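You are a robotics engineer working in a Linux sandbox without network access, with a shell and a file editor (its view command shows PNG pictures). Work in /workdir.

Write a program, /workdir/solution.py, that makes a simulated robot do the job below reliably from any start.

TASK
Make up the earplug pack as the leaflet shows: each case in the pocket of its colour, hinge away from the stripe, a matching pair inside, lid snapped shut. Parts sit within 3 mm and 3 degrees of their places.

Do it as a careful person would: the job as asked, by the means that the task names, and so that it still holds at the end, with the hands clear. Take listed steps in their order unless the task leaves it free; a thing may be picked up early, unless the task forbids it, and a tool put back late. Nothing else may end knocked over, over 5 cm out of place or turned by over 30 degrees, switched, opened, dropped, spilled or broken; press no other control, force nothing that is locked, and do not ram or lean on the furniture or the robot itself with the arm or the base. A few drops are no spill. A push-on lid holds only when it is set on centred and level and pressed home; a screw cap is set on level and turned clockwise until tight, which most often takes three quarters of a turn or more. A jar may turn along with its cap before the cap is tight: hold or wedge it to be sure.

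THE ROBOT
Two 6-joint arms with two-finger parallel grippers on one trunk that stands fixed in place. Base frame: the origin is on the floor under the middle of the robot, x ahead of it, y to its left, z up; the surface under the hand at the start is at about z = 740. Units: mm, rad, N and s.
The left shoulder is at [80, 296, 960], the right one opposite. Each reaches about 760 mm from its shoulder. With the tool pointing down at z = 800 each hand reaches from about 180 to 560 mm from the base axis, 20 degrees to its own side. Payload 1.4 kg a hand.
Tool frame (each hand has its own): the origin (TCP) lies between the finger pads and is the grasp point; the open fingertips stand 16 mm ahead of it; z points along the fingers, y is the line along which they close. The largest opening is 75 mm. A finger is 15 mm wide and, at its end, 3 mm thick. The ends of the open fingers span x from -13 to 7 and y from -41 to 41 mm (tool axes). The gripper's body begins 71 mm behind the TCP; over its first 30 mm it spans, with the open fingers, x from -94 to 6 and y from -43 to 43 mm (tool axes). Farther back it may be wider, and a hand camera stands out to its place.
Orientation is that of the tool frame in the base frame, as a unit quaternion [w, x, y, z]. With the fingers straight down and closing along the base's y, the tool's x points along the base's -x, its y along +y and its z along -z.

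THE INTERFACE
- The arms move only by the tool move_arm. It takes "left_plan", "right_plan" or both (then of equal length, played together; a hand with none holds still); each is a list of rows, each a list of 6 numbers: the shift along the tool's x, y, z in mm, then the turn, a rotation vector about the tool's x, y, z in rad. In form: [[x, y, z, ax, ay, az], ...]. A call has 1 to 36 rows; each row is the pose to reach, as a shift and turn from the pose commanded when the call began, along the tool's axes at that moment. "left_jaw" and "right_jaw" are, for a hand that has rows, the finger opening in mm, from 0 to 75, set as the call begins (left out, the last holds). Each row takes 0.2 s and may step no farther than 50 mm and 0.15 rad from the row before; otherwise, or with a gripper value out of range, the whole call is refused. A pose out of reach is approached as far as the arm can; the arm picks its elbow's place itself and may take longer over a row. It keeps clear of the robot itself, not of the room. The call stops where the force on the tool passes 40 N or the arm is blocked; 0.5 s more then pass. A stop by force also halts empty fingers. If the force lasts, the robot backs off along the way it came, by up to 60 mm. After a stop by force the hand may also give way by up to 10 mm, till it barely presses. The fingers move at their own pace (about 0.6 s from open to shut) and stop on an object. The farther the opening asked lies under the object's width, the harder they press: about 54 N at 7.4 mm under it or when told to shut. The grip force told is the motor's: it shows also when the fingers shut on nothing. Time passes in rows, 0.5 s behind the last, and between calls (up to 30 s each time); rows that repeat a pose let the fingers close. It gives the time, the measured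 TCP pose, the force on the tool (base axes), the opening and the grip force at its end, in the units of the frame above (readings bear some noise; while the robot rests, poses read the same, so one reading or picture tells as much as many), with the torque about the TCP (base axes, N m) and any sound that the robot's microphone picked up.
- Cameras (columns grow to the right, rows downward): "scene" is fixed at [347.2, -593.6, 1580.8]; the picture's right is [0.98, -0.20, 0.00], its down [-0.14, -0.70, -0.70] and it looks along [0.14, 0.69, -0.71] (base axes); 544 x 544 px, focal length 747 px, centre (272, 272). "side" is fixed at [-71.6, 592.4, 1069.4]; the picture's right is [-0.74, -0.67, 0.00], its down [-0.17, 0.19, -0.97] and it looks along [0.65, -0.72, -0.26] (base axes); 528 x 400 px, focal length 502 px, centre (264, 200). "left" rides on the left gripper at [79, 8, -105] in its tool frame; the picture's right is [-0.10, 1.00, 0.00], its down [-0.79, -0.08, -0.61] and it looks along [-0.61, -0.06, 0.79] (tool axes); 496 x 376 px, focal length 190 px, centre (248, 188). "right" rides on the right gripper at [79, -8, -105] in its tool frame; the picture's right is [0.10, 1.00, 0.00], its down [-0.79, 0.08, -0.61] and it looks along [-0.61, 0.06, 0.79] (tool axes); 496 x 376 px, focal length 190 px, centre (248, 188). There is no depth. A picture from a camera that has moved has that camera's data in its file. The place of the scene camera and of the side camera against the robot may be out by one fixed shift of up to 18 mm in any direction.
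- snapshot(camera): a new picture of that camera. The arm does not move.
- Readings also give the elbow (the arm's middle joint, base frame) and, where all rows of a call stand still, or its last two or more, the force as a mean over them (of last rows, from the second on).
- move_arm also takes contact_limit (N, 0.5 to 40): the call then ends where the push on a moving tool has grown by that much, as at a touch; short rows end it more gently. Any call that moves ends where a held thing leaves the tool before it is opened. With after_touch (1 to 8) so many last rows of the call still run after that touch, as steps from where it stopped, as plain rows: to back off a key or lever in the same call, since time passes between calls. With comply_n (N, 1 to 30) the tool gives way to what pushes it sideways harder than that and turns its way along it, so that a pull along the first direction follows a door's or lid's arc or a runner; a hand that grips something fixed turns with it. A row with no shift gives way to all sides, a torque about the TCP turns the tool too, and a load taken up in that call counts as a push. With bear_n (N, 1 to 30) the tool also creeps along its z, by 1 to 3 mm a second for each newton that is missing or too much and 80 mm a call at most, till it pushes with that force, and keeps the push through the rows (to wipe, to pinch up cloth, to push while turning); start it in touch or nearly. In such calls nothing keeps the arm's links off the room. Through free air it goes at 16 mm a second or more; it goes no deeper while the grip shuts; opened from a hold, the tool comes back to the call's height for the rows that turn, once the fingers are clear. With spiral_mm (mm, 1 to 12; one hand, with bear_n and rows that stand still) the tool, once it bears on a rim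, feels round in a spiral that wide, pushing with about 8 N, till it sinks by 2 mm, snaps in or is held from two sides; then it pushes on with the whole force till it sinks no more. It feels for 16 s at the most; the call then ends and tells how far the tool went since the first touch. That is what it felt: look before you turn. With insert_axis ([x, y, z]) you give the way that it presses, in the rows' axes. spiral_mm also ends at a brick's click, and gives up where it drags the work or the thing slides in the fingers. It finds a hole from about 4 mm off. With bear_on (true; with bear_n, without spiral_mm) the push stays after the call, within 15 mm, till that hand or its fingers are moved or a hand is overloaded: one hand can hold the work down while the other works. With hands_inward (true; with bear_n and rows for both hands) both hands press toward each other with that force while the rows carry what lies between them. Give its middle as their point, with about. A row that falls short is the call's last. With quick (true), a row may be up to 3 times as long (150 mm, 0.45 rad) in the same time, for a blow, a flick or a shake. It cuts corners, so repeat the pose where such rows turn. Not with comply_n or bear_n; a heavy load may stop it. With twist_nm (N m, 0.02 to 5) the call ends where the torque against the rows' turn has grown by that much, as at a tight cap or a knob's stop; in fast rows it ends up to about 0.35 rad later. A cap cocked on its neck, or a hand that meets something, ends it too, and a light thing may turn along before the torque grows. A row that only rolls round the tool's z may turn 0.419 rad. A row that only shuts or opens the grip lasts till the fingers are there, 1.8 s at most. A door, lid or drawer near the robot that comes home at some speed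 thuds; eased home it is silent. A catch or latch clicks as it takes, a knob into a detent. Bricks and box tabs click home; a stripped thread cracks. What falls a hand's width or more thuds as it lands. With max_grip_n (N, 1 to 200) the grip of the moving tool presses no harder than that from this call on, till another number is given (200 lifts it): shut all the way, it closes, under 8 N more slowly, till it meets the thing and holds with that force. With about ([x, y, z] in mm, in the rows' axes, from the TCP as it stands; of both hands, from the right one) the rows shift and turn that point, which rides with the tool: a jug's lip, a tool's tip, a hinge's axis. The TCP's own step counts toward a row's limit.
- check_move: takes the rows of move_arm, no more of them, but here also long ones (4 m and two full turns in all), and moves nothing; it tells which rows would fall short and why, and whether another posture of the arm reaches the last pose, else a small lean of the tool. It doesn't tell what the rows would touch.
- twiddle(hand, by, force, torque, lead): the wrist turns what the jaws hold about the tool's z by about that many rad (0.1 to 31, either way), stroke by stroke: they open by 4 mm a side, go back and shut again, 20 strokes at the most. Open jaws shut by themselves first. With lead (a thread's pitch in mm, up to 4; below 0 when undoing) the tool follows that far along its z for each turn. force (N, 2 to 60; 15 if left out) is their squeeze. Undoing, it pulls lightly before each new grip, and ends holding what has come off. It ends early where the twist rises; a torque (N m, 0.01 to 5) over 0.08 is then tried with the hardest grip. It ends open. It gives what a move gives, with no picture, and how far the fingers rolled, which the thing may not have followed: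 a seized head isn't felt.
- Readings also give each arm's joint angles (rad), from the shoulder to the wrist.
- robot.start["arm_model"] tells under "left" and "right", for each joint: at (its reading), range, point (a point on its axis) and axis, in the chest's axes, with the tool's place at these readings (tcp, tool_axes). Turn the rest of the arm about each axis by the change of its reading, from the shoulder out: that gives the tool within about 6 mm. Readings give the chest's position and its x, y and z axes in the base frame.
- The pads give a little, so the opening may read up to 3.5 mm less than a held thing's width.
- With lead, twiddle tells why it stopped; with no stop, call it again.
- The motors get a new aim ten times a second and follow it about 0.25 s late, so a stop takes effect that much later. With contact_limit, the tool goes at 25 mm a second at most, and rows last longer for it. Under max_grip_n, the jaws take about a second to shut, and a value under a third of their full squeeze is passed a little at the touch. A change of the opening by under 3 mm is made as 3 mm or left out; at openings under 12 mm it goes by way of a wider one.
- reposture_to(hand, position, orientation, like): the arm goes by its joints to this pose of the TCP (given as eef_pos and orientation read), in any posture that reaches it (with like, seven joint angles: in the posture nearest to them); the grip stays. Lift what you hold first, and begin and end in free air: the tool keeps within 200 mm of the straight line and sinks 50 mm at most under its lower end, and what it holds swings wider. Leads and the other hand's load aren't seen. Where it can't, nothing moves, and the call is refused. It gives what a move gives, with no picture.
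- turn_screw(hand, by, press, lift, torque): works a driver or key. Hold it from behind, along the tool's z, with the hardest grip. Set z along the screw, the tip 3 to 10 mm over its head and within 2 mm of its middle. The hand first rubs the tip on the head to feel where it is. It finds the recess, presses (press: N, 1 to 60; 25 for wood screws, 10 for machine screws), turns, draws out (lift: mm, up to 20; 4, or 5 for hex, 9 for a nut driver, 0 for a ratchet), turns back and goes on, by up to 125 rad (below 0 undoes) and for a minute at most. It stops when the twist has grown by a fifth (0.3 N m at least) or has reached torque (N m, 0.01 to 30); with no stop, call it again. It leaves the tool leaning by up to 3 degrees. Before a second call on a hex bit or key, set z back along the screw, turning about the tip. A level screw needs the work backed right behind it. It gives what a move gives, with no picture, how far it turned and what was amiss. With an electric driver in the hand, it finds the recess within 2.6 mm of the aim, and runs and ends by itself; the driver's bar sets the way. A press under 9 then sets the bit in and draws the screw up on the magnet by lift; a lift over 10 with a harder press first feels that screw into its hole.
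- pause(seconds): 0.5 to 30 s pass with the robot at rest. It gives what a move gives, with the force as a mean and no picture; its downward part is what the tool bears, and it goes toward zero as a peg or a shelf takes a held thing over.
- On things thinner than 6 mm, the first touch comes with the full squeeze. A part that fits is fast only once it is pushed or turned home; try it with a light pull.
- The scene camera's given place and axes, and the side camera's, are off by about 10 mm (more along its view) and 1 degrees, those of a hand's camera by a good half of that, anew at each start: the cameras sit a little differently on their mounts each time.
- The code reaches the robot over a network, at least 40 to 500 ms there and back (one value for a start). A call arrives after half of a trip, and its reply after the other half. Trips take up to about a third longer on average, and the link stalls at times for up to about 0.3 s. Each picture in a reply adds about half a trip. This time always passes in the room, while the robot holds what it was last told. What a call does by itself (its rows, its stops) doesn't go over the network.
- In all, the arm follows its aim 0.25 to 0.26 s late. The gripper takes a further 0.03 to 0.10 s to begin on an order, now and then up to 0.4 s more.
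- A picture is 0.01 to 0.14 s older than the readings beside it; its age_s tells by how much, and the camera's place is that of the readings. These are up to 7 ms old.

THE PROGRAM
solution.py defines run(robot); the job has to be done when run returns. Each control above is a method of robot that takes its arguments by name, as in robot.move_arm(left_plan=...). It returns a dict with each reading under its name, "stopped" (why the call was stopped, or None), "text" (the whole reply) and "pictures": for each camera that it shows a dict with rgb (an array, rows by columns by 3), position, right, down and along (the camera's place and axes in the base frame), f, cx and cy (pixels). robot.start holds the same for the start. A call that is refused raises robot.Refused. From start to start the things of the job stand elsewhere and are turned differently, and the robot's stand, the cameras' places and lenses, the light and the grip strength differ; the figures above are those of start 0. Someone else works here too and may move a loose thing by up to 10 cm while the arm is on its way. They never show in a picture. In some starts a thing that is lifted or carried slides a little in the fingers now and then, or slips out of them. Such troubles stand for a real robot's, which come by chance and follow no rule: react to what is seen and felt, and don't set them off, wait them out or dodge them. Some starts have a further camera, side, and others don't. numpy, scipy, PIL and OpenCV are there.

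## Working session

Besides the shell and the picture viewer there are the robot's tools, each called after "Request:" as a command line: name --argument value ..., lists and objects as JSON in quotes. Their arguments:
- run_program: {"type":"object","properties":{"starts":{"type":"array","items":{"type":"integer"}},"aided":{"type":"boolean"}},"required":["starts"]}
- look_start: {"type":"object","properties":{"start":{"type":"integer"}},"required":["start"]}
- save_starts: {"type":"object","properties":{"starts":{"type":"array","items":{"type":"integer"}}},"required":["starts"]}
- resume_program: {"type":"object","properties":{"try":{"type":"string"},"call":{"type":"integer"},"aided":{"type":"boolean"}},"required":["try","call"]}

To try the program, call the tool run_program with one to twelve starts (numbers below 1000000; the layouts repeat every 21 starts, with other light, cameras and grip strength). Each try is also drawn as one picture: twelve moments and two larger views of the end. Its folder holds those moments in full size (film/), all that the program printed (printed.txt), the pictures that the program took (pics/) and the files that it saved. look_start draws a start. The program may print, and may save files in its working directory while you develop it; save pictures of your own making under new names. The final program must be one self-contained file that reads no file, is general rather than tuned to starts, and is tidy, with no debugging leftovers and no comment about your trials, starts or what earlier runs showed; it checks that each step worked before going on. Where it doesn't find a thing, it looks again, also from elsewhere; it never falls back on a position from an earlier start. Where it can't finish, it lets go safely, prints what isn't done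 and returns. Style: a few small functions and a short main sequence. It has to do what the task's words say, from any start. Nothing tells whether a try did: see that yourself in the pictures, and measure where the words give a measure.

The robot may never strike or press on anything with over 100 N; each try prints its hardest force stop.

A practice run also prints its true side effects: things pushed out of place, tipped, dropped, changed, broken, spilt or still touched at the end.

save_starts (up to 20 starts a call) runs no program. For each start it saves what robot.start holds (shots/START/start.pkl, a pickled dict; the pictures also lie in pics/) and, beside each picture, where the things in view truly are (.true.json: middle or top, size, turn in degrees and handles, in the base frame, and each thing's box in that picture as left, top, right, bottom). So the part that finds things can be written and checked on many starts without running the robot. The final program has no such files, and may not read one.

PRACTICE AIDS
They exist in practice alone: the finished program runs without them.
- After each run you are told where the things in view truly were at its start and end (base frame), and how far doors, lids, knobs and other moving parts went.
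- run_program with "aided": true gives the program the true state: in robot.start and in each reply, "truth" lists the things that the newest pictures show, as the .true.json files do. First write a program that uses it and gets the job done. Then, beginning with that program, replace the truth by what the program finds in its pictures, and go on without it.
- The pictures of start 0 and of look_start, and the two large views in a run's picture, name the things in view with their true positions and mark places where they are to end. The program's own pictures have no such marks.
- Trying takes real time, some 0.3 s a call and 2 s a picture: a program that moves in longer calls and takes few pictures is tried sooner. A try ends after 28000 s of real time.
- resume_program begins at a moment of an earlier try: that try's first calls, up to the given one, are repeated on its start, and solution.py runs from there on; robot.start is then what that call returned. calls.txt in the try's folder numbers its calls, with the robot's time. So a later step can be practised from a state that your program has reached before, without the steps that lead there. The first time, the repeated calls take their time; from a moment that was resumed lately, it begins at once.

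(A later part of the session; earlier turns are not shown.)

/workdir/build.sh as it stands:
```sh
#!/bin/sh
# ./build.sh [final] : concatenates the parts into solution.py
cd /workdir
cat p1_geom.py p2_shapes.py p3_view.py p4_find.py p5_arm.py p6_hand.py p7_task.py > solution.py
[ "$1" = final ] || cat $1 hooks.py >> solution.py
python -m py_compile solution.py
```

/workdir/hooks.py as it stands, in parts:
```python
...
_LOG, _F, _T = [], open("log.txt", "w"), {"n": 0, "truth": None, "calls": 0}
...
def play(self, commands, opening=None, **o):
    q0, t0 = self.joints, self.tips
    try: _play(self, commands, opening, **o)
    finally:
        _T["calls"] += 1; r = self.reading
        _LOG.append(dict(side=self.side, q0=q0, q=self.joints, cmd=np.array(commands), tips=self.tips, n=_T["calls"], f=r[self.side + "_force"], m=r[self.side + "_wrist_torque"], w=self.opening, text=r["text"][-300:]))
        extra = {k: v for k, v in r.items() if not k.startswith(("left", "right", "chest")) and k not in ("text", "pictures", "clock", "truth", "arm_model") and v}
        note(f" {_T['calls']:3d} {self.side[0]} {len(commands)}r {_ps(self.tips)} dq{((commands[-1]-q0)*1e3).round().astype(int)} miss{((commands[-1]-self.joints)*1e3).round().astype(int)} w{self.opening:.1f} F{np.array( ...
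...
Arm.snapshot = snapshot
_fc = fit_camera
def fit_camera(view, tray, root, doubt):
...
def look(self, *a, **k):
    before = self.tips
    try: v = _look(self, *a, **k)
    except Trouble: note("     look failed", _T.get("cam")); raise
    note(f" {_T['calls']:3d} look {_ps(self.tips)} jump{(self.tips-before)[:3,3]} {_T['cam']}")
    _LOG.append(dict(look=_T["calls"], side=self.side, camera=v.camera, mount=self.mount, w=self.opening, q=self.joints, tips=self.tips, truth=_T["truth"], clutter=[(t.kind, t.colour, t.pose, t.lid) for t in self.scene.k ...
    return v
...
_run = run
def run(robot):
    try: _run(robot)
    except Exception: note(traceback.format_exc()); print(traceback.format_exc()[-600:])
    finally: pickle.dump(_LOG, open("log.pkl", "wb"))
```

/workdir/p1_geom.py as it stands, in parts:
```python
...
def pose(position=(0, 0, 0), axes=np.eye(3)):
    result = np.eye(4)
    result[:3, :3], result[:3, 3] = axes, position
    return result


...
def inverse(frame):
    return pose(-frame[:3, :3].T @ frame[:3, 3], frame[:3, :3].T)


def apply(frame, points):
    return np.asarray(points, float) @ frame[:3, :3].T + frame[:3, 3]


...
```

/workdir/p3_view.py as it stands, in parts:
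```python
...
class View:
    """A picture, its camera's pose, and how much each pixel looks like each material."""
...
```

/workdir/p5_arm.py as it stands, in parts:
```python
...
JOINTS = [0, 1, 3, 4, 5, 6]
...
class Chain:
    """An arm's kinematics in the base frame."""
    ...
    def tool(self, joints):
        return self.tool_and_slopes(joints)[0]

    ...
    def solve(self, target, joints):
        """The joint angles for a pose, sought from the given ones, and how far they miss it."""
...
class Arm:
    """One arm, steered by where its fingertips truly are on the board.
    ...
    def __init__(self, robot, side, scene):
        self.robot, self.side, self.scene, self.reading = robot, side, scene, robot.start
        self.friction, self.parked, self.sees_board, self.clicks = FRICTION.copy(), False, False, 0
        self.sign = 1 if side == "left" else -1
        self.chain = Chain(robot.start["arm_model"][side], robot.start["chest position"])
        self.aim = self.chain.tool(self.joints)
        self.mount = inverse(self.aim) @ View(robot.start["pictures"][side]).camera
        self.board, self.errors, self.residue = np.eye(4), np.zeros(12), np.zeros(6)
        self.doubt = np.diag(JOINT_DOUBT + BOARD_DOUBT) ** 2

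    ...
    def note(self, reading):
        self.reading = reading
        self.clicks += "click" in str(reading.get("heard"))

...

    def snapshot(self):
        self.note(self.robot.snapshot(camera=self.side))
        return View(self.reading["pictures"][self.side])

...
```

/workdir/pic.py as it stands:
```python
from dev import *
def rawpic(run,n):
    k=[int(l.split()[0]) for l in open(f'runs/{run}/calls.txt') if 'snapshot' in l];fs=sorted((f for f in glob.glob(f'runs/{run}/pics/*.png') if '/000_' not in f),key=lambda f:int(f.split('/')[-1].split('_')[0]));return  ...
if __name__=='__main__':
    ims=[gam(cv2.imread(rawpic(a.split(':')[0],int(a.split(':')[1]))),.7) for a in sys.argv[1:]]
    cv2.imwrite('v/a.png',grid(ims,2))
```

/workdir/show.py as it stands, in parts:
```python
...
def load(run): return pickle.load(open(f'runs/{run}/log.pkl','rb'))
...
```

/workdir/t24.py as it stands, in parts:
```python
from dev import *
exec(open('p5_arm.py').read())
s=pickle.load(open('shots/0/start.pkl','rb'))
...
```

Request:
run_program --starts '[9,10,11,12,13,14,15,16,17,19]' --aided true

```text
start 9: the program ran to its end; ended at 7 s after 3 calls; force stops 0; side effects: none; picture: runs/022_start9/film.png
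truly, at the start (base frame, mm): tinted case middle [535.0, 195.0, 756.0], turned -90.0 degrees; silicone plug middle [438.0, -78.0, 766.0], turned -90.0 degrees; silicone plug middle [438.0, 186.0, 766.0], turned -90.0 degrees; tinted case middle [535.0, -205.0, 756.0], turned -90.0 degrees; silicone plug middle [438.0, 90.0, 766.0], turned -90.0 degrees; silicone plug middle [438.0, -174.0, 766.0], turned -90.0 degrees; tinted case middle [535.0, 265.0, 756.0], turned -90.0 degrees; silicone plug middle [438.0, 138.0, 766.0], turned -90.0 degrees; silicone plug middle [438.0, -30.0, 766.0], turned -90.0 degrees; tinted case middle [535.0, -135.0, 756.0], turned -90.0 degrees; silicone plug middle [438.0, -126.0, 766.0], turned -90.0 degrees; silicone plug middle [438.0, 234.0, 766.0], turned -90.0 degrees; blue case lid middle [571.0, -135.0, 767.0], turned to 146.3 degrees (shut 0.0, open 170.0); earplug board middle [510.0, 30.0, 751.0], turned -90.0 degrees; yellow case lid middle [571.0, -205.0, 767.0], turned to 146.3 degrees (shut 0.0, open 170.0); pack tray middle [540.0, 30.0, 755.0], turned -90.0 degrees
truly, at the end (base frame, mm): tinted case middle [535.0, 195.0, 756.0], turned -90.0 degrees; silicone plug middle [438.0, -78.0, 766.0], turned -90.0 degrees; silicone plug middle [438.0, 186.0, 766.0], turned -90.0 degrees; tinted case middle [535.0, -205.0, 756.0], turned -90.0 degrees; silicone plug middle [438.0, 90.0, 766.0], turned -90.0 degrees; silicone plug middle [438.0, -174.0, 766.0], turned -90.0 degrees; tinted case middle [535.0, 265.0, 756.0], turned -90.0 degrees; silicone plug middle [438.0, 138.0, 766.0], turned -90.0 degrees; silicone plug middle [438.0, -30.0, 766.0], turned -90.0 degrees; tinted case middle [535.0, -135.0, 756.0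], turned -90.0 degrees; silicone plug middle [438.0, -126.0, 766.0], turned -90.0 degrees; silicone plug middle [438.0, 234.0, 766.0], turned -90.0 degrees; red case lid middle [571.0, 195.0, 767.0], turned to 146.3 degrees (shut 0.0, open 170.0); earplug board middle [510.0, 30.0, 751.0], turned -90.0 degrees; pack tray middle [540.0, 30.0, 755.0], turned -90.0 degrees; green case lid middle [571.0, 265.0, 767.0], turned to 146.3 degrees (shut 0.0, open 170.0)
truly, parts that move: blue case lid turns from 0 (shut) to 170 (open) degrees: 146.3 at the start, 146.3 to 146.3 on the way, 146.3 at the end; yellow case lid turns from 0 (shut) to 170 (open) degrees: 146.3 at the start, 146.3 to 146.3 on the way, 146.3 at the end; red case lid turns from 0 (shut) to 170 (open) degrees: 146.3 at the start, 146.3 to 146.3 on the way, 146.3 at the end; green case lid turns from 0 (shut) to 170 (open) degrees: 146.3 at the start, 146.3 to 146.3 on the way, 146.3 at the end
ion.py", line 1017, in take_turn
    arm.find_mount()
    ~~~~~~~~~~~~~~^^
  File "solution.py", line 769, in find_mount
    shots = [(self.snapshot(), self.opening)]
              ~~~~~~~~~~~~~^^
  File "solution.py", line 1233, in snapshot
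    if np.abs(q - self.joints).max() > 0.004 or r.get("heard"): note("     late", (self.joints - q) * 1e3, r.get("heard"))
                  ^^^^^^^^^^^
  File "solution.py", line 649, in joints
    return np.array(self.reading[self.side + "_joint angles"])[JOINTS]
                    ~~~~~~~~~~~~^^^^^^^^^^^^^^^^^^^^^^^^^^^^^
KeyError: 'left_joint angles'

start 10: the program ran to its end; ended at 10 s after 3 calls; force stops 0; side effects: none; picture: runs/022_start10/film.png
truly, at the start (base frame, mm): tinted case middle [535.0, 145.0, 756.0], turned -90.0 degrees; silicone plug middle [438.0, -128.0, 766.0], turned -90.0 degrees; silicone plug middle [438.0, 136.0, 766.0], turned -90.0 degrees; tinted case middle [535.0, -255.0, 756.0], turned -90.0 degrees; silicone plug middle [438.0, 40.0, 766.0], turned -90.0 degrees; silicone plug middle [438.0, -224.0, 766.0], turned -90.0 degrees; tinted case middle [535.0, 215.0, 756.0], turned -90.0 degrees; silicone plug middle [438.0, 88.0, 766.0], turned -90.0 degrees; silicone plug middle [438.0, -80.0, 766.0], turned -90.0 degrees; tinted case middle [535.0, -185.0, 756.0], turned -90.0 degrees; silicone plug middle [438.0, -176.0, 766.0], turned -90.0 degrees; silicone plug middle [438.0, 184.0, 766.0], turned -90.0 degrees; yellow pyjama top middle [480.0, -666.0, 768.0], its own corners (two of the hem, then the upper outer ends) [[417.0, -648.0, 742.0], [446.0, -735.0, 742.0], [476.0, -762.0, 741.0], [436.0, -583.0, 741.0]], the middle of its top edge [580.0, -686.0, 742.0], 20% lying open; yellow case lid middle [571.0, -255.0, 767.0], turned to 146.3 degrees (shut 0.0, open 170.0); green case lid middle [571.0, 215.0, 767.0], turned to 146.3 degrees (shut 0.0, open 170.0)
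truly, at the end (base frame, mm): tinted case middle [535.0, 145.0, 756.0], turned -90.0 degrees; silicone plug middle [438.0, -128.0, 766.0], turned -90.0 degrees; silicone plug middle [438.0, 136.0, 766.0], turned -90.0 degrees; tinted case middle [535.0, -255.0, 756.0], turned -90.0 degrees; silicone plug middle [438.0, 40.0, 766.0], turned -90.0 degrees; silicone plug middle [438.0, -224.0, 766.0], turned -90.0 degrees; tinted case middle [535.0, 215.0, 756.0], turned -90.0 degrees; silicone plug middle [438.0, 88.0, 766.0], turned -90.0 degrees; silicone plug middle [438.0, -80.0, 766.0], turned -90.0 degrees; tinted case middle [535.0, -185.0, 756.0], turned -90.0 degrees; silicone plug middle [438.0, -176.0, 766.0], turned -90.0 degrees; silicone plug middle [438.0, 184.0, 766.0], turned -90.0 degrees; red case lid middle [571.0, 145.0, 767.0], turned to 146.3 degrees (shut 0.0, open 170.0); green case lid middle [571.0, 215.0, 767.0], turned to 146.3 degrees (shut 0.0, open 170.0); earplug board middle [510.0, -20.0, 751.0], turned -90.0 degrees; pack tray middle [540.0, -20.0, 755.0], turned -90.0 degrees
truly, parts that move: yellow case lid turns from 0 (shut) to 170 (open) degrees: 146.3 at the start, 146.3 to 146.3 on the way, 146.3 at the end; green case lid turns from 0 (shut) to 170 (open) degrees: 146.3 at the start, 146.3 to 146.3 on the way, 146.3 at the end; blue case lid turns from 0 (shut) to 170 (open) degrees: 146.3 at the start, 146.3 to 146.3 on the way, 146.3 at the end; red case lid turns from 0 (shut) to 170 (open) degrees: 146.3 at the start, 146.3 to 146.3 on the way, 146.3 at the end
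ion.py", line 1017, in take_turn
    arm.find_mount()
    ~~~~~~~~~~~~~~^^
  File "solution.py", line 769, in find_mount
    shots = [(self.snapshot(), self.opening)]
              ~~~~~~~~~~~~~^^
  File "solution.py", line 1233, in snapshot
    if np.abs(q - self.joints).max() > 0.004 or r.get("heard"): note("     late", (self.joints - q) * 1e3, r.get("heard"))
                  ^^^^^^^^^^^
  File "solution.py", line 649, in joints
    return np.array(self.reading[self.side + "_joint angles"])[JOINTS]
                    ~~~~~~~~~~~~^^^^^^^^^^^^^^^^^^^^^^^^^^^^^
KeyError: 'left_joint angles'

start 11: the program ran to its end; ended at 9 s after 3 calls; force stops 0; side effects: none; picture: runs/022_start11/film.png
truly, at the start (base frame, mm): tinted case middle [535.0, 195.0, 756.0], turned -90.0 degrees; silicone plug middle [438.0, -78.0, 766.0], turned -90.0 degrees; silicone plug middle [438.0, 186.0, 766.0], turned -90.0 degrees; tinted case middle [535.0, -205.0, 756.0], turned -90.0 degrees; silicone plug middle [438.0, 90.0, 766.0], turned -90.0 degrees; silicone plug middle [438.0, -174.0, 766.0], turned -90.0 degrees; tinted case middle [535.0, 265.0, 756.0], turned -90.0 degrees; silicone plug middle [438.0, 138.0, 766.0], turned -90.0 degrees; silicone plug middle [438.0, -30.0, 766.0], turned -90.0 degrees; tinted case middle [535.0, -135.0, 756.0], turned -90.0 degrees; silicone plug middle [438.0, -126.0, 766.0], turned -90.0 degrees; silicone plug middle [438.0, 234.0, 766.0], turned -90.0 degrees; earplug board middle [510.0, 30.0, 751.0], turned -90.0 degrees; blue case lid middle [571.0, -135.0, 767.0], turned to 146.3 degrees (shut 0.0, open 170.0); pack tray middle [540.0, 30.0, 755.0], turned -90.0 degrees; yellow case lid middle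 [571.0, -205.0, 767.0], turned to 146.3 degrees (shut 0.0, open 170.0)
truly, at the end (base frame, mm): tinted case middle [535.0, 195.0, 756.0], turned -90.0 degrees; silicone plug middle [438.0, -78.0, 766.0], turned -90.0 degrees; silicone plug middle [438.0, 186.0, 766.0], turned -90.0 degrees; tinted case middle [535.0, -205.0, 756.0], turned -90.0 degrees; silicone plug middle [438.0, 90.0, 766.0], turned -90.0 degrees; silicone plug middle [438.0, -174.0, 766.0], turned -90.0 degrees; tinted case middle [535.0, 265.0, 756.0], turned -90.0 degrees; silicone plug middle [438.0, 138.0, 766.0], turned -90.0 degrees; silicone plug middle [438.0, -30.0, 766.0], turned -90.0 degrees; tinted case middle [535.0, -135.0, 756.0], turned -90.0 degrees; silicone plug middle [438.0, -126.0, 766.0], turned -90.0 degrees; silicone plug middle [438.0, 234.0, 766.0], turned -90.0 degrees; red case lid middle [571.0, 195.0, 767.0], turned to 146.3 degrees (shut 0.0, open 170.0); earplug board middle [510.0, 30.0, 751.0], turned -90.0 degrees; pack tray middle [540.0, 30.0, 755.0], turned -90.0 degrees; green case lid middle [571.0, 265.0, 767.0], turned to 146.3 degrees (shut 0.0, open 170.0)
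truly, parts that move: blue case lid turns from 0 (shut) to 170 (open) degrees: 146.3 at the start, 146.3 to 146.3 on the way, 146.3 at the end; yellow case lid turns from 0 (shut) to 170 (open) degrees: 146.3 at the start, 146.3 to 146.3 on the way, 146.3 at the end; green case lid turns from 0 (shut) to 170 (open) degrees: 146.3 at the start, 146.3 to 146.3 on the way, 146.3 at the end; red case lid turns from 0 (shut) to 170 (open) degrees: 146.3 at the start, 146.3 to 146.3 on the way, 146.3 at the end
ion.py", line 1017, in take_turn
    arm.find_mount()
    ~~~~~~~~~~~~~~^^
  File "solution.py", line 769, in find_mount
    shots = [(self.snapshot(), self.opening)]
              ~~~~~~~~~~~~~^^
  File "solution.py", line 1233, in snapshot
    if np.abs(q - self.joints).max() > 0.004 or r.get("heard"): note("     late", (self.joints - q) * 1e3, r.get("heard"))
                  ^^^^^^^^^^^
  File "solution.py", line 649, in joints
    return np.array(self.reading[self.side + "_joint angles"])[JOINTS]
                    ~~~~~~~~~~~~^^^^^^^^^^^^^^^^^^^^^^^^^^^^^
KeyError: 'left_joint angles'

start 12: the program ran to its end; ended at 9 s after 3 calls; force stops 0; side effects: none; picture: runs/022_start12/film.png
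truly, at the start (base frame, mm): tinted case middle [535.0, 195.0, 756.0], turned -90.0 degrees; silicone plug middle [438.0, -78.0, 766.0], turned -90.0 degrees; silicone plug middle [438.0, 186.0, 766.0], turned -90.0 degrees; tinted case middle [535.0, -205.0, 756.0], turned -90.0 degrees; silicone plug middle [438.0, 90.0, 766.0], turned -90.0 degrees; silicone plug middle [438.0, -174.0, 766.0], turned -90.0 degrees; tinted case middle [535.0, 265.0, 756.0], turned -90.0 degrees; silicone plug middle [438.0, 138.0, 766.0], turned -90.0 degrees; silicone plug middle [438.0, -30.0, 766.0], turned -90.0 degrees; tinted case middle [535.0, -135.0, 756.0], turned -90.0 degrees; silicone plug middle [438.0, -126.0, 766.0], turned -90.0 degrees; silicone plug middle [438.0, 234.0, 766.0], turned -90.0 degrees; yellow pyjama top middle [480.0, -616.0, 768.0], its own corners (two of the hem, then the upper outer ends) [[417.0, -598.0, 742.0], [446.0, -685.0, 742.0], [476.0, -712.0, 741.0], [436.0, -534.0, 741.0]], the middle of its top edge [580.0, -637.0, 742.0], 20% lying open; green case lid middle [571.0, 265.0, 767.0], turned to 146.3 degrees (shut 0.0, open 170.0)
truly, at the end (base frame, mm): tinted case middle [535.0, 195.0, 756.0], turned -90.0 degrees; silicone plug middle [438.0, -78.0, 766.0], turned -90.0 degrees; silicone plug middle [438.0, 186.0, 766.0], turned -90.0 degrees; tinted case middle [535.0, -205.0, 756.0], turned -90.0 degrees; silicone plug middle [438.0, 90.0, 766.0], turned -90.0 degrees; silicone plug middle [438.0, -174.0, 766.0], turned -90.0 degrees; tinted case middle [535.0, 265.0, 756.0], turned -90.0 degrees; silicone plug middle [438.0, 138.0, 766.0], turned -90.0 degrees; silicone plug middle [438.0, -30.0, 766.0], turned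 -90.0 degrees; tinted case middle [535.0, -135.0, 756.0], turned -90.0 degrees; silicone plug middle [438.0, -126.0, 766.0], turned -90.0 degrees; silicone plug middle [438.0, 234.0, 766.0], turned -90.0 degrees; red case lid middle [571.0, 195.0, 767.0], turned to 146.3 degrees (shut 0.0, open 170.0); earplug board middle [510.0, 30.0, 751.0], turned -90.0 degrees; pack tray middle [540.0, 30.0, 755.0], turned -90.0 degrees; green case lid middle [571.0, 265.0, 767.0], turned to 146.3 degrees (shut 0.0, open 170.0)
truly, parts that move: green case lid turns from 0 (shut) to 170 (open) degrees: 146.3 at the start, 146.3 to 146.3 on the way, 146.3 at the end; yellow case lid turns from 0 (shut) to 170 (open) degrees: 146.3 at the start, 146.3 to 146.3 on the way, 146.3 at the end; blue case lid turns from 0 (shut) to 170 (open) degrees: 146.3 at the start, 146.3 to 146.3 on the way, 146.3 at the end; red case lid turns from 0 (shut) to 170 (open) degrees: 146.3 at the start, 146.3 to 146.3 on the way, 146.3 at the end
ion.py", line 1017, in take_turn
    arm.find_mount()
    ~~~~~~~~~~~~~~^^
  File "solution.py", line 769, in find_mount
    shots = [(self.snapshot(), self.opening)]
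              ~~~~~~~~~~~~~^^
  File "solution.py", line 1233, in snapshot
    if np.abs(q - self.joints).max() > 0.004 or r.get("heard"): note("     late", (self.joints - q) * 1e3, r.get("heard"))
                  ^^^^^^^^^^^
  File "solution.py", line 649, in joints
    return np.array(self.reading[self.side + "_joint angles"])[JOINTS]
                    ~~~~~~~~~~~~^^^^^^^^^^^^^^^^^^^^^^^^^^^^^
KeyError: 'left_joint angles'

start 13: the program ran to its end; ended at 6 s after 3 calls; force stops 0; side effects: none; picture: runs/022_start13/film.png
truly, at the start (base frame, mm): tinted case middle [535.0, 195.0, 756.0], turned -90.0 degrees; silicone plug middle [438.0, -78.0, 766.0], turned -90.0 degrees; silicone plug middle [438.0, 186.0, 766.0], turned -90.0 degrees; tinted case middle [535.0, -205.0, 756.0], turned -90.0 degrees; silicone plug middle [438.0, 90.0, 766.0], turned -90.0 degrees; silicone plug middle [438.0, -174.0, 766.0], turned -90.0 degrees; tinted case middle [535.0, 265.0, 756.0], turned -90.0 degrees; silicone plug middle [438.0, 138.0, 766.0], turned -90.0 degrees; silicone plug middle [438.0, -30.0, 766.0], turned -90.0 degrees; tinted case middle [535.0, -135.0, 756.0], turned -90.0 degrees; silicone plug middle [438.0, -126.0, 766.0], turned -90.0 degrees; silicone plug middle [438.0, 234.0, 766.0], turned -90.0 degrees; yellow pyjama top middle [480.0, -616.0, 768.0], its own corners (two of the hem, then the upper outer ends) [[417.0, -598.0, 742.0], [446.0, -685.0, 742.0], [476.0, -712.0, 741.0], [436.0, -533.0, 741.0]], the middle of its top edge [580.0, -636.0, 742.0], 20% lying open; earplug board middle [510.0, 30.0, 751.0], turned -90.0 degrees; pack tray middle [540.0, 30.0, 755.0], turned -90.0 degrees; red case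 lid middle [571.0, 195.0, 767.0], turned to 146.3 degrees (shut 0.0, open 170.0)
truly, at the end (base frame, mm): tinted case middle [535.0, 195.0, 756.0], turned -90.0 degrees; silicone plug middle [438.0, -78.0, 766.0], turned -90.0 degrees; silicone plug middle [438.0, 186.0, 766.0], turned -90.0 degrees; tinted case middle [535.0, -205.0, 756.0], turned -90.0 degrees; silicone plug middle [438.0, 90.0, 766.0], turned -90.0 degrees; silicone plug middle [438.0, -174.0, 766.0], turned -90.0 degrees; tinted case middle [535.0, 265.0, 756.0], turned -90.0 degrees; silicone plug middle [438.0, 138.0, 766.0], turned -90.0 degrees; silicone plug middle [438.0, -30.0, 766.0], turned -90.0 degrees; tinted case middle [535.0, -135.0, 756.0], turned -90.0 degrees; silicone plug middle [438.0, -126.0, 766.0], turned -90.0 degrees; silicone plug middle [438.0, 234.0, 766.0], turned -90.0 degrees; red case lid middle [571.0, 195.0, 767.0], turned to 146.3 degrees (shut 0.0, open 170.0); earplug board middle [510.0, 30.0, 751.0], turned -90.0 degrees; pack tray middle [540.0, 30.0, 755.0], turned -90.0 degrees; green case lid middle [571.0, 265.0, 767.0], turned to 146.3 degrees (shut 0.0, open 170.0)
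truly, parts that move: red case lid turns from 0 (shut) to 170 (open) degrees: 146.3 at the start, 146.3 to 146.3 on the way, 146.3 at the end; yellow case lid turns from 0 (shut) to 170 (open) degrees: 146.3 at the start, 146.3 to 146.3 on the way, 146.3 at the end; blue case lid turns from 0 (shut) to 170 (open) degrees: 146.3 at the start, 146.3 to 146.3 on the way, 146.3 at the end; green case lid turns from 0 (shut) to 170 (open) degrees: 146.3 at the start, 146.3 to 146.3 on the way, 146.3 at the end
ion.py", line 1017, in take_turn
    arm.find_mount()
    ~~~~~~~~~~~~~~^^
  File "solution.py", line 769, in find_mount
    shots = [(self.snapshot(), self.opening)]
              ~~~~~~~~~~~~~^^
  File "solution.py", line 1233, in snapshot
    if np.abs(q - self.joints).max() > 0.004 or r.get("heard"): note("     late", (self.joints - q) * 1e3, r.get("heard"))
                  ^^^^^^^^^^^
  File "solution.py", line 649, in joints
    return np.array(self.reading[self.side + "_joint angles"])[JOINTS]
                    ~~~~~~~~~~~~^^^^^^^^^^^^^^^^^^^^^^^^^^^^^
KeyError: 'left_joint angles'

start 14: the program ran to its end; ended at 7 s after 3 calls; force stops 0; side effects: none; picture: runs/022_start14/film.png
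truly, at the start (base frame, mm): tinted case middle [535.0, 195.0, 756.0], turned -90.0 degrees; silicone plug middle [438.0, -78.0, 766.0], turned -90.0 degrees; silicone plug middle [438.0, 186.0, 766.0], turned -90.0 degrees; tinted case middle [535.0, -205.0, 756.0], turned -90.0 degrees; silicone plug middle [438.0, 90.0, 766.0], turned -90.0 degrees; silicone plug middle [438.0, -174.0, 766.0], turned -90.0 degrees; tinted case middle [535.0, 265.0, 756.0], turned -90.0 degrees; silicone plug middle [438.0, 138.0, 766.0], turned -90.0 degrees; silicone plug middle [438.0, -30.0, 766.0], turned -90.0 degrees; tinted case middle [535.0, -135.0, 756.0], turned -90.0 degrees; silicone plug middle [438.0, -126.0, 766.0], turned -90.0 degrees; silicone plug middle [438.0, 234.0, 766.0], turned -90.0 degrees; blue case lid middle [571.0, -135.0, 767.0], turned to 146.3 degrees (shut 0.0, open 170.0); yellow case lid middle [571.0, -205.0, 767.0], turned to 146.3 degrees (shut 0.0, open 170.0); earplug board middle [510.0, 30.0, 751.0], turned -90.0 degrees; pack tray middle [540.0, 30.0, 755.0], turned -90.0 degrees
truly, at the end (base frame, mm): tinted case middle [535.0, 195.0, 756.0], turned -90.0 degrees; silicone plug middle [438.0, -78.0, 766.0], turned -90.0 degrees; silicone plug middle [438.0, 186.0, 766.0], turned -90.0 degrees; tinted case middle [535.0, -205.0, 756.0], turned -90.0 degrees; silicone plug middle [438.0, 90.0, 766.0], turned -90.0 degrees; silicone plug middle [438.0, -174.0, 766.0], turned -90.0 degrees; tinted case middle [535.0, 265.0, 756.0], turned -90.0 degrees; silicone plug middle [438.0, 138.0, 766.0], turned -90.0 degrees; silicone plug middle [438.0, -30.0, 766.0], turned -90.0 degrees; tinted case middle [535.0, -135.0, 756.0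], turned -90.0 degrees; silicone plug middle [438.0, -126.0, 766.0], turned -90.0 degrees; silicone plug middle [438.0, 234.0, 766.0], turned -90.0 degrees; red case lid middle [571.0, 195.0, 767.0], turned to 146.3 degrees (shut 0.0, open 170.0); earplug board middle [510.0, 30.0, 751.0], turned -90.0 degrees; pack tray middle [540.0, 30.0, 755.0], turned -90.0 degrees; green case lid middle [571.0, 265.0, 767.0], turned to 146.3 degrees (shut 0.0, open 170.0)
truly, parts that move: blue case lid turns from 0 (shut) to 170 (open) degrees: 146.3 at the start, 146.3 to 146.3 on the way, 146.3 at the end; yellow case lid turns from 0 (shut) to 170 (open) degrees: 146.3 at the start, 146.3 to 146.3 on the way, 146.3 at the end; red case lid turns from 0 (shut) to 170 (open) degrees: 146.3 at the start, 146.3 to 146.3 on the way, 146.3 at the end; green case lid turns from 0 (shut) to 170 (open) degrees: 146.3 at the start, 146.3 to 146.3 on the way, 146.3 at the end
ion.py", line 1017, in take_turn
    arm.find_mount()
    ~~~~~~~~~~~~~~^^
  File "solution.py", line 769, in find_mount
    shots = [(self.snapshot(), self.opening)]
              ~~~~~~~~~~~~~^^
  File "solution.py", line 1233, in snapshot
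    if np.abs(q - self.joints).max() > 0.004 or r.get("heard"): note("     late", (self.joints - q) * 1e3, r.get("heard"))
                  ^^^^^^^^^^^
  File "solution.py", line 649, in joints
    return np.array(self.reading[self.side + "_joint angles"])[JOINTS]
                    ~~~~~~~~~~~~^^^^^^^^^^^^^^^^^^^^^^^^^^^^^
KeyError: 'left_joint angles'

start 15: the program ran to its end; ended at 7 s after 3 calls; force stops 0; side effects: none; picture: runs/022_start15/film.png
truly, at the start (base frame, mm): tinted case middle [535.0, 245.0, 756.0], turned -90.0 degrees; silicone plug middle [438.0, -28.0, 766.0], turned -90.0 degrees; silicone plug middle [438.0, 236.0, 766.0], turned -90.0 degrees; tinted case middle [535.0, -155.0, 756.0], turned -90.0 degrees; silicone plug middle [438.0, 140.0, 766.0], turned -90.0 degrees; silicone plug middle [438.0, -124.0, 766.0], turned -90.0 degrees; tinted case middle [535.0, 315.0, 756.0], turned -90.0 degrees; silicone plug middle [438.0, 188.0, 766.0], turned -90.0 degrees; silicone plug middle [438.0, 20.0, 766.0], turned -90.0 degrees; tinted case middle [535.0, -85.0, 756.0], turned -90.0 degrees; silicone plug middle [438.0, -76.0, 766.0], turned -90.0 degrees; silicone plug middle [438.0, 284.0, 766.0], turned -90.0 degrees; red case lid middle [571.0, 245.0, 767.0], turned to 146.3 degrees (shut 0.0, open 170.0); green case lid middle [571.0, 315.0, 767.0], turned to 146.3 degrees (shut 0.0, open 170.0); yellow pyjama top middle [480.0, -566.0, 768.0], its own corners (two of the hem, then the upper outer ends) [[417.0, -548.0, 742.0], [446.0, -635.0, 742.0], [476.0, -662.0, 741.0], [436.0, -483.0, 741.0]], the middle of its top edge [580.0, -586.0, 742.0], 20% lying open; earplug board middle [510.0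, 80.0, 751.0], turned -90.0 degrees
truly, at the end (base frame, mm): tinted case middle [535.0, 245.0, 756.0], turned -90.0 degrees; silicone plug middle [438.0, -28.0, 766.0], turned -90.0 degrees; silicone plug middle [438.0, 236.0, 766.0], turned -90.0 degrees; tinted case middle [535.0, -155.0, 756.0], turned -90.0 degrees; silicone plug middle [438.0, 140.0, 766.0], turned -90.0 degrees; silicone plug middle [438.0, -124.0, 766.0], turned -90.0 degrees; tinted case middle [535.0, 315.0, 756.0], turned -90.0 degrees; silicone plug middle [438.0, 188.0, 766.0], turned -90.0 degrees; silicone plug middle [438.0, 20.0, 766.0], turned -90.0 degrees; tinted case middle [535.0, -85.0, 756.0], turned -90.0 degrees; silicone plug middle [438.0, -76.0, 766.0], turned -90.0 degrees; silicone plug middle [438.0, 284.0, 766.0], turned -90.0 degrees; earplug board middle [510.0, 80.0, 751.0], turned -90.0 degrees; pack tray middle [540.0, 80.0, 755.0], turned -90.0 degrees; red case lid middle [571.0, 245.0, 767.0], turned to 146.3 degrees (shut 0.0, open 170.0); green case lid middle [571.0, 315.0, 767.0], turned to 146.3 degrees (shut 0.0, open 170.0)
truly, parts that move: red case lid turns from 0 (shut) to 170 (open) degrees: 146.3 at the start, 146.3 to 146.3 on the way, 146.3 at the end; green case lid turns from 0 (shut) to 170 (open) degrees: 146.3 at the start, 146.3 to 146.3 on the way, 146.3 at the end
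ion.py", line 1017, in take_turn
    arm.find_mount()
    ~~~~~~~~~~~~~~^^
  File "solution.py", line 769, in find_mount
    shots = [(self.snapshot(), self.opening)]
              ~~~~~~~~~~~~~^^
  File "solution.py", line 1233, in snapshot
    if np.abs(q - self.joints).max() > 0.004 or r.get("heard"): note("     late", (self.joints - q) * 1e3, r.get("heard"))
                  ^^^^^^^^^^^
  File "solution.py", line 649, in joints
    return np.array(self.reading[self.side + "_joint angles"])[JOINTS]
                    ~~~~~~~~~~~~^^^^^^^^^^^^^^^^^^^^^^^^^^^^^
KeyError: 'left_joint angles'

start 16: the program ran to its end; ended at 7 s after 3 calls; force stops 0; side effects: none; picture: runs/022_start16/film.png
truly, at the start (base frame, mm): tinted case middle [535.0, 195.0, 756.0], turned -90.0 degrees; silicone plug middle [438.0, -78.0, 766.0], turned -90.0 degrees; silicone plug middle [438.0, 186.0, 766.0], turned -90.0 degrees; tinted case middle [535.0, -205.0, 756.0], turned -90.0 degrees; silicone plug middle [438.0, 90.0, 766.0], turned -90.0 degrees; silicone plug middle [438.0, -174.0, 766.0], turned -90.0 degrees; tinted case middle [535.0, 265.0, 756.0], turned -90.0 degrees; silicone plug middle [438.0, 138.0, 766.0], turned -90.0 degrees; silicone plug middle [438.0, -30.0, 766.0], turned -90.0 degrees; tinted case middle [535.0, -135.0, 756.0], turned -90.0 degrees; silicone plug middle [438.0, -126.0, 766.0], turned -90.0 degrees; silicone plug middle [438.0, 234.0, 766.0], turned -90.0 degrees; earplug board middle [510.0, 30.0, 751.0], turned -90.0 degrees; blue case lid middle [571.0, -135.0, 767.0], turned to 146.3 degrees (shut 0.0, open 170.0); pack tray middle [540.0, 30.0, 755.0], turned -90.0 degrees; yellow case lid middle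 [571.0, -205.0, 767.0], turned to 146.3 degrees (shut 0.0, open 170.0)
truly, at the end (base frame, mm): tinted case middle [535.0, 195.0, 756.0], turned -90.0 degrees; silicone plug middle [438.0, -78.0, 766.0], turned -90.0 degrees; silicone plug middle [438.0, 186.0, 766.0], turned -90.0 degrees; tinted case middle [535.0, -205.0, 756.0], turned -90.0 degrees; silicone plug middle [438.0, 90.0, 766.0], turned -90.0 degrees; silicone plug middle [438.0, -174.0, 766.0], turned -90.0 degrees; tinted case middle [535.0, 265.0, 756.0], turned -90.0 degrees; silicone plug middle [438.0, 138.0, 766.0], turned -90.0 degrees; silicone plug middle [438.0, -30.0, 766.0], turned -90.0 degrees; tinted case middle [535.0, -135.0, 756.0], turned -90.0 degrees; silicone plug middle [438.0, -126.0, 766.0], turned -90.0 degrees; silicone plug middle [438.0, 234.0, 766.0], turned -90.0 degrees; red case lid middle [571.0, 195.0, 767.0], turned to 146.3 degrees (shut 0.0, open 170.0); earplug board middle [510.0, 30.0, 751.0], turned -90.0 degrees; pack tray middle [540.0, 30.0, 755.0], turned -90.0 degrees; green case lid middle [571.0, 265.0, 767.0], turned to 146.3 degrees (shut 0.0, open 170.0)
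truly, parts that move: blue case lid turns from 0 (shut) to 170 (open) degrees: 146.3 at the start, 146.3 to 146.3 on the way, 146.3 at the end; yellow case lid turns from 0 (shut) to 170 (open) degrees: 146.3 at the start, 146.3 to 146.3 on the way, 146.3 at the end; red case lid turns from 0 (shut) to 170 (open) degrees: 146.3 at the start, 146.3 to 146.3 on the way, 146.3 at the end; green case lid turns from 0 (shut) to 170 (open) degrees: 146.3 at the start, 146.3 to 146.3 on the way, 146.3 at the end
ion.py", line 1017, in take_turn
    arm.find_mount()
    ~~~~~~~~~~~~~~^^
  File "solution.py", line 769, in find_mount
    shots = [(self.snapshot(), self.opening)]
              ~~~~~~~~~~~~~^^
  File "solution.py", line 1233, in snapshot
    if np.abs(q - self.joints).max() > 0.004 or r.get("heard"): note("     late", (self.joints - q) * 1e3, r.get("heard"))
                  ^^^^^^^^^^^
  File "solution.py", line 649, in joints
    return np.array(self.reading[self.side + "_joint angles"])[JOINTS]
                    ~~~~~~~~~~~~^^^^^^^^^^^^^^^^^^^^^^^^^^^^^
KeyError: 'left_joint angles'

start 17: the program ran to its end; ended at 6 s after 3 calls; force stops 0; side effects: none; picture: runs/022_start17/film.png
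truly, at the start (base frame, mm): tinted case middle [535.0, 195.0, 756.0], turned -90.0 degrees; silicone plug middle [438.0, -78.0, 766.0], turned -90.0 degrees; silicone plug middle [438.0, 186.0, 766.0], turned -90.0 degrees; tinted case middle [535.0, -205.0, 756.0], turned -90.0 degrees; silicone plug middle [438.0, 90.0, 766.0], turned -90.0 degrees; silicone plug middle [438.0, -174.0, 766.0], turned -90.0 degrees; tinted case middle [535.0, 265.0, 756.0], turned -90.0 degrees; silicone plug middle [438.0, 138.0, 766.0], turned -90.0 degrees; silicone plug middle [438.0, -30.0, 766.0], turned -90.0 degrees; tinted case middle [535.0, -135.0, 756.0], turned -90.0 degrees; silicone plug middle [438.0, -126.0, 766.0], turned -90.0 degrees; silicone plug middle [438.0, 234.0, 766.0], turned -90.0 degrees; red case lid middle [571.0, 195.0, 767.0], turned to 146.3 degrees (shut 0.0, open 170.0); green case lid middle [571.0, 265.0, 767.0], turned to 146.3 degrees (shut 0.0, open 170.0); earplug board middle [510.0, 30.0, 751.0], turned -90.0 degrees; pack tray middle [540.0, 30.0, 755.0], turned -90.0 degrees
truly, at the end (base frame, mm): tinted case middle [535.0, 195.0, 756.0], turned -90.0 degrees; silicone plug middle [438.0, -78.0, 766.0], turned -90.0 degrees; silicone plug middle [438.0, 186.0, 766.0], turned -90.0 degrees; tinted case middle [535.0, -205.0, 756.0], turned -90.0 degrees; silicone plug middle [438.0, 90.0, 766.0], turned -90.0 degrees; silicone plug middle [438.0, -174.0, 766.0], turned -90.0 degrees; tinted case middle [535.0, 265.0, 756.0], turned -90.0 degrees; silicone plug middle [438.0, 138.0, 766.0], turned -90.0 degrees; silicone plug middle [438.0, -30.0, 766.0], turned -90.0 degrees; tinted case middle [535.0, -135.0, 756.0],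 turned -90.0 degrees; silicone plug middle [438.0, -126.0, 766.0], turned -90.0 degrees; silicone plug middle [438.0, 234.0, 766.0], turned -90.0 degrees; red case lid middle [571.0, 195.0, 767.0], turned to 146.3 degrees (shut 0.0, open 170.0); earplug board middle [510.0, 30.0, 751.0], turned -90.0 degrees; pack tray middle [540.0, 30.0, 755.0], turned -90.0 degrees; green case lid middle [571.0, 265.0, 767.0], turned to 146.3 degrees (shut 0.0, open 170.0)
truly, parts that move: red case lid turns from 0 (shut) to 170 (open) degrees: 146.3 at the start, 146.3 to 146.3 on the way, 146.3 at the end; green case lid turns from 0 (shut) to 170 (open) degrees: 146.3 at the start, 146.3 to 146.3 on the way, 146.3 at the end; yellow case lid turns from 0 (shut) to 170 (open) degrees: 146.3 at the start, 146.3 to 146.3 on the way, 146.3 at the end
ion.py", line 1017, in take_turn
    arm.find_mount()
    ~~~~~~~~~~~~~~^^
  File "solution.py", line 769, in find_mount
    shots = [(self.snapshot(), self.opening)]
              ~~~~~~~~~~~~~^^
  File "solution.py", line 1233, in snapshot
    if np.abs(q - self.joints).max() > 0.004 or r.get("heard"): note("     late", (self.joints - q) * 1e3, r.get("heard"))
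                  ^^^^^^^^^^^
  File "solution.py", line 649, in joints
    return np.array(self.reading[self.side + "_joint angles"])[JOINTS]
                    ~~~~~~~~~~~~^^^^^^^^^^^^^^^^^^^^^^^^^^^^^
KeyError: 'left_joint angles'

start 19: the program ran to its end; ended at 7 s after 3 calls; force stops 0; side effects: none; picture: runs/022_start19/film.png
truly, at the start (base frame, mm): tinted case middle [535.0, 195.0, 756.0], turned -90.0 degrees; silicone plug middle [438.0, -78.0, 766.0], turned -90.0 degrees; silicone plug middle [438.0, 186.0, 766.0], turned -90.0 degrees; tinted case middle [535.0, -205.0, 756.0], turned -90.0 degrees; silicone plug middle [438.0, 90.0, 766.0], turned -90.0 degrees; silicone plug middle [438.0, -174.0, 766.0], turned -90.0 degrees; tinted case middle [535.0, 265.0, 756.0], turned -90.0 degrees; silicone plug middle [438.0, 138.0, 766.0], turned -90.0 degrees; silicone plug middle [438.0, -30.0, 766.0], turned -90.0 degrees; tinted case middle [535.0, -135.0, 756.0], turned -90.0 degrees; silicone plug middle [438.0, -126.0, 766.0], turned -90.0 degrees; silicone plug middle [438.0, 234.0, 766.0], turned -90.0 degrees; red case lid middle [571.0, 195.0, 767.0], turned to 146.3 degrees (shut 0.0, open 170.0); green case lid middle [571.0, 265.0, 767.0], turned to 146.3 degrees (shut 0.0, open 170.0); earplug board middle [510.0, 30.0, 751.0], turned -90.0 degrees; yellow pyjama top middle [480.0, -616.0, 768.0], its own corners (two of the hem, then the upper outer ends) [[417.0, -598.0, 742.0], [446.0, -685.0, 742.0], [476.0, -712.0, 741.0], [436.0, -533.0, 741.0]], the middle of its top edge [580.0, -636.0, 742.0], 20% lying open
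truly, at the end (base frame, mm): tinted case middle [535.0, 195.0, 756.0], turned -90.0 degrees; silicone plug middle [438.0, -78.0, 766.0], turned -90.0 degrees; silicone plug middle [438.0, 186.0, 766.0], turned -90.0 degrees; tinted case middle [535.0, -205.0, 756.0], turned -90.0 degrees; silicone plug middle [438.0, 90.0, 766.0], turned -90.0 degrees; silicone plug middle [438.0, -174.0, 766.0], turned -90.0 degrees; tinted case middle [535.0, 265.0, 756.0], turned -90.0 degrees; silicone plug middle [438.0, 138.0, 766.0], turned -90.0 degrees; silicone plug middle [438.0, -30.0, 766.0], turned -90.0 degrees; tinted case middle [535.0, -135.0, 756.0], turned -90.0 degrees; silicone plug middle [438.0, -126.0, 766.0], turned -90.0 degrees; silicone plug middle [438.0, 234.0, 766.0], turned -90.0 degrees; red case lid middle [571.0, 195.0, 767.0], turned to 146.3 degrees (shut 0.0, open 170.0); earplug board middle [510.0, 30.0, 751.0], turned -90.0 degrees; pack tray middle [540.0, 30.0, 755.0], turned -90.0 degrees; green case lid middle [571.0, 265.0, 767.0], turned to 146.3 degrees (shut 0.0, open 170.0)
truly, parts that move: red case lid turns from 0 (shut) to 170 (open) degrees: 146.3 at the start, 146.3 to 146.3 on the way, 146.3 at the end; green case lid turns from 0 (shut) to 170 (open) degrees: 146.3 at the start, 146.3 to 146.3 on the way, 146.3 at the end; yellow case lid turns from 0 (shut) to 170 (open) degrees: 146.3 at the start, 146.3 to 146.3 on the way, 146.3 at the end
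ion.py", line 1017, in take_turn
    arm.find_mount()
    ~~~~~~~~~~~~~~^^
  File "solution.py", line 769, in find_mount
    shots = [(self.snapshot(), self.opening)]
              ~~~~~~~~~~~~~^^
  File "solution.py", line 1233, in snapshot
    if np.abs(q - self.joints).max() > 0.004 or r.get("heard"): note("     late", (self.joints - q) * 1e3, r.get("heard"))
                  ^^^^^^^^^^^
  File "solution.py", line 649, in joints
    return np.array(self.reading[self.side + "_joint angles"])[JOINTS]
                    ~~~~~~~~~~~~^^^^^^^^^^^^^^^^^^^^^^^^^^^^^
KeyError: 'left_joint angles'
```

```bash
cd /workdir
cat > t25.py <<'E'
from pic import *
from show import load
exec(open('p5_arm.py').read())
for st in (0,7):
    run=f'021_start{st}';L=load(run);s=pickle.load(open(f'shots/{st}/start.pkl','rb'))
    k=[int(l.split()[0]) for l in open(f'runs/{run}/calls.txt') if 'snapshot' in l];fs=sorted((f for f in glob.glob(f'runs/{run}/pics/*.json') if '/000_' not in f and 'true' not in f),key=lambda f:int(f.split('/')[-1].split('_')[0]))
    def cam(j): return pose(j['position'],Rotation.from_matrix(np.column_stack([j[n] for n in('right','down','along')])).as_matrix())
    for side in('left','right'):
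        ch=Chain(s['arm_model'][side],s['chest position']);m=inverse(ch.tool(np.array(s[side+'_joint angles'])[JOINTS]))@cam(s['pictures'][side])
        D=np.array([ch.solve(cam(json.load(open(fs[k.index(d['look'])])))@inverse(m),d['q'])[0]-d['q'] for d in L if 'look' in d and d['side']==side])*1e3
        print(st,side,len(D),'med',np.median(D,0),'mad',np.median(np.abs(D-np.median(D,0)),0),'>3:',(np.abs(D).max(1)>3).sum(),np.sort(np.abs(D).max(1))[-8:])
E
python t25.py
```

```text
0 left 172 med [ 0.11  5.02 -6.81  3.   -0.6  -0.59] mad [0.54 0.92 1.79 1.   0.51 0.54] >3: 170 [20.2  21.67 21.85 22.09 25.24 25.57 34.37 35.14]
0 right 42 med [ 0.67 -3.33  5.05 -1.67  1.18  2.36] mad [0.64 0.66 1.64 0.96 0.55 0.55] >3: 40 [ 9.17  9.28 10.26 10.5  10.99 12.37 12.82 13.66]
7 left 109 med [-0.49 -0.17 -5.25  4.78  0.06 -0.51] mad [0.52 0.87 1.36 0.93 0.52 0.47] >3: 105 [ 9.99 10.28 10.3  10.36 10.59 11.44 14.61 14.72]
7 right 89 med [ 0.06 -2.28  3.47 -2.15 -0.13 -0.1 ] mad [0.5  0.9  1.22 0.91 0.46 0.54] >3: 58 [ 9.5  10.17 11.41 11.43 15.68 16.27 18.45 25.11]
```

```bash
cd /workdir && python - <<'E'
def sub(f,a,b):
    t=open(f).read(); assert t.count(a)==1,(f,a,t.count(a)); open(f,'w').write(t.replace(a,b))
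sub('p5_arm.py','''        self.note(self.robot.snapshot(camera=self.side))
        return View(self.reading["pictures"][self.side])''','''        """Takes a picture that goes with the readings: where the arm has crept on, both are taken anew."""
        for _ in range(3):
            view = View(self.robot.snapshot(camera=self.side)["pictures"][self.side])
            if np.linalg.norm(apply(view.camera, self.tool_from_camera) - self.reading[self.side + "_eef_pos"]) < 1.5:
                break
            self.note(self.robot.pause(seconds=0.5))
        return view''')
sub('p5_arm.py','''        self.mount = inverse(self.aim) @ View(robot.start["pictures"][side]).camera
''','''        camera = View(robot.start["pictures"][side]).camera
        self.mount, self.tool_from_camera = inverse(self.aim) @ camera, apply(inverse(camera), robot.start[side + "_eef_pos"])
''')
t=open('hooks.py').read()
i=t.index('def snapshot(self)');j=t.index('_fc = fit_camera')
t=t[:i]+'''class _Robot:
    def __init__(s, r): s.r, s.start, s.Refused = r, r.start, r.Refused
    def __getattr__(s, name):
        def call(**k):
            out = getattr(s.r, name)(**k); _T["calls"] += 1
            if name == "snapshot": _T["truth"] = out.get("truth")
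            if name == "pause": note(f" {_T['calls']:3d} pause", out.get("heard") or "")
            return out
        return call
_snap = Arm.snapshot
def snapshot(self):
    v = _snap(self); v.n = _T["calls"]; _T["creep"] = np.linalg.norm(apply(v.camera, self.tool_from_camera) - self.reading[self.side + "_eef_pos"]); return v
Arm.snapshot = snapshot
'''+t[j:]
t=t.replace('''_T["calls"] += 1; r = self.reading''','''r = self.reading''').replace("try: _run(robot)","try: _run(_Robot(robot))").replace("""{_T['cam']}")""","""{_T['cam']} c{_T['creep']:.1f}")""").replace("traceback.format_exc()[-600:]","traceback.format_exc()[-300:]")
open('hooks.py','w').write(t)
E
./build.sh
```

```text
(no output)
```

Request:
run_program --starts '[9]' --aided true

```text
start 9: the program ran to its end; ended at 1099 s after 683 calls; force stops 0; side effects: none; picture: runs/023_start9/film.png
truly, at the start (base frame, mm): tinted case middle [535.0, 195.0, 756.0], turned -90.0 degrees; silicone plug middle [438.0, -78.0, 766.0], turned -90.0 degrees; silicone plug middle [438.0, 186.0, 766.0], turned -90.0 degrees; tinted case middle [535.0, -205.0, 756.0], turned -90.0 degrees; silicone plug middle [438.0, 90.0, 766.0], turned -90.0 degrees; silicone plug middle [438.0, -174.0, 766.0], turned -90.0 degrees; tinted case middle [535.0, 265.0, 756.0], turned -90.0 degrees; silicone plug middle [438.0, 138.0, 766.0], turned -90.0 degrees; silicone plug middle [438.0, -30.0, 766.0], turned -90.0 degrees; tinted case middle [535.0, -135.0, 756.0], turned -90.0 degrees; silicone plug middle [438.0, -126.0, 766.0], turned -90.0 degrees; silicone plug middle [438.0, 234.0, 766.0], turned -90.0 degrees; blue case lid middle [571.0, -135.0, 767.0], turned to 146.3 degrees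 (shut 0.0, open 170.0); earplug board middle [510.0, 30.0, 751.0], turned -90.0 degrees; yellow case lid middle [571.0, -205.0, 767.0], turned to 146.3 degrees (shut 0.0, open 170.0); pack tray middle [540.0, 30.0, 755.0], turned -90.0 degrees
truly, at the end (base frame, mm): tinted case middle [544.0, 113.0, 760.0], turned -90.0 degrees; silicone plug middle [545.0, 106.0, 763.0], turned -87.0 degrees; silicone plug middle [543.0, 120.0, 763.0], turned -88.0 degrees; tinted case middle [545.0, 57.0, 763.0], turned -105.0 degrees; silicone plug middle [543.0, 62.0, 764.0], turned -94.0 degrees; silicone plug middle [542.0, 50.0, 765.0], turned -101.0 degrees; tinted case middle [530.0, 3.0, 763.0], turned -94.0 degrees; silicone plug middle [534.0, 11.0, 765.0], turned -98.0 degrees; silicone plug middle [533.0, -1.0, 765.0], turned -87.0 degrees; tinted case middle [544.0, -52.0, 760.0], turned -90.0 degrees; silicone plug middle [543.0, -59.0, 763.0], turned -85.0 degrees; silicone plug middle [541.0, -44.0, 763.0], turned -85.0 degrees; red case lid middle [544.0, 113.0, 770.0], turned to -0.0 degrees (shut 0.0, open 170.0); yellow pyjama top middle [479.0, -616.0, 768.0], its own corners (two of the hem, then the upper outer ends) [[417.0, -598.0, 742.0], [445.0, -686.0, 742.0], [476.0, -713.0, 741.0], [436.0, -533.0, 741.0]], the middle of its top edge [579.0, -639.0, 754.0], 20% lying open; yellow case lid middle [544.0, 58.0, 773.0], turned to -0.0 degrees (shut 0.0, open 170.0); blue case lid middle [543.0, -52.0, 770.0], turned to -0.0 degrees (shut 0.0, open 170.0)
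truly, parts that move: blue case lid turns from 0 (shut) to 170 (open) degrees: 146.3 at the start, -0 to 165.6 on the way, -0 at the end; yellow case lid turns from 0 (shut) to 170 (open) degrees: 146.3 at the start, -0 to 147.3 on the way, -0 at the end; red case lid turns from 0 (shut) to 170 (open) degrees: 146.3 at the start, -0 to 147.1 on the way, -0 at the end; green case lid turns from 0 (shut) to 170 (open) degrees: 146.3 at the start, 146.3 to 156.6 on the way, 154.9 at the end
The red case is done.
The yellow case is not done: the yellow case isn't to be seen.
The green case is not done: the fingers missed the green case.
The blue case is done.
```

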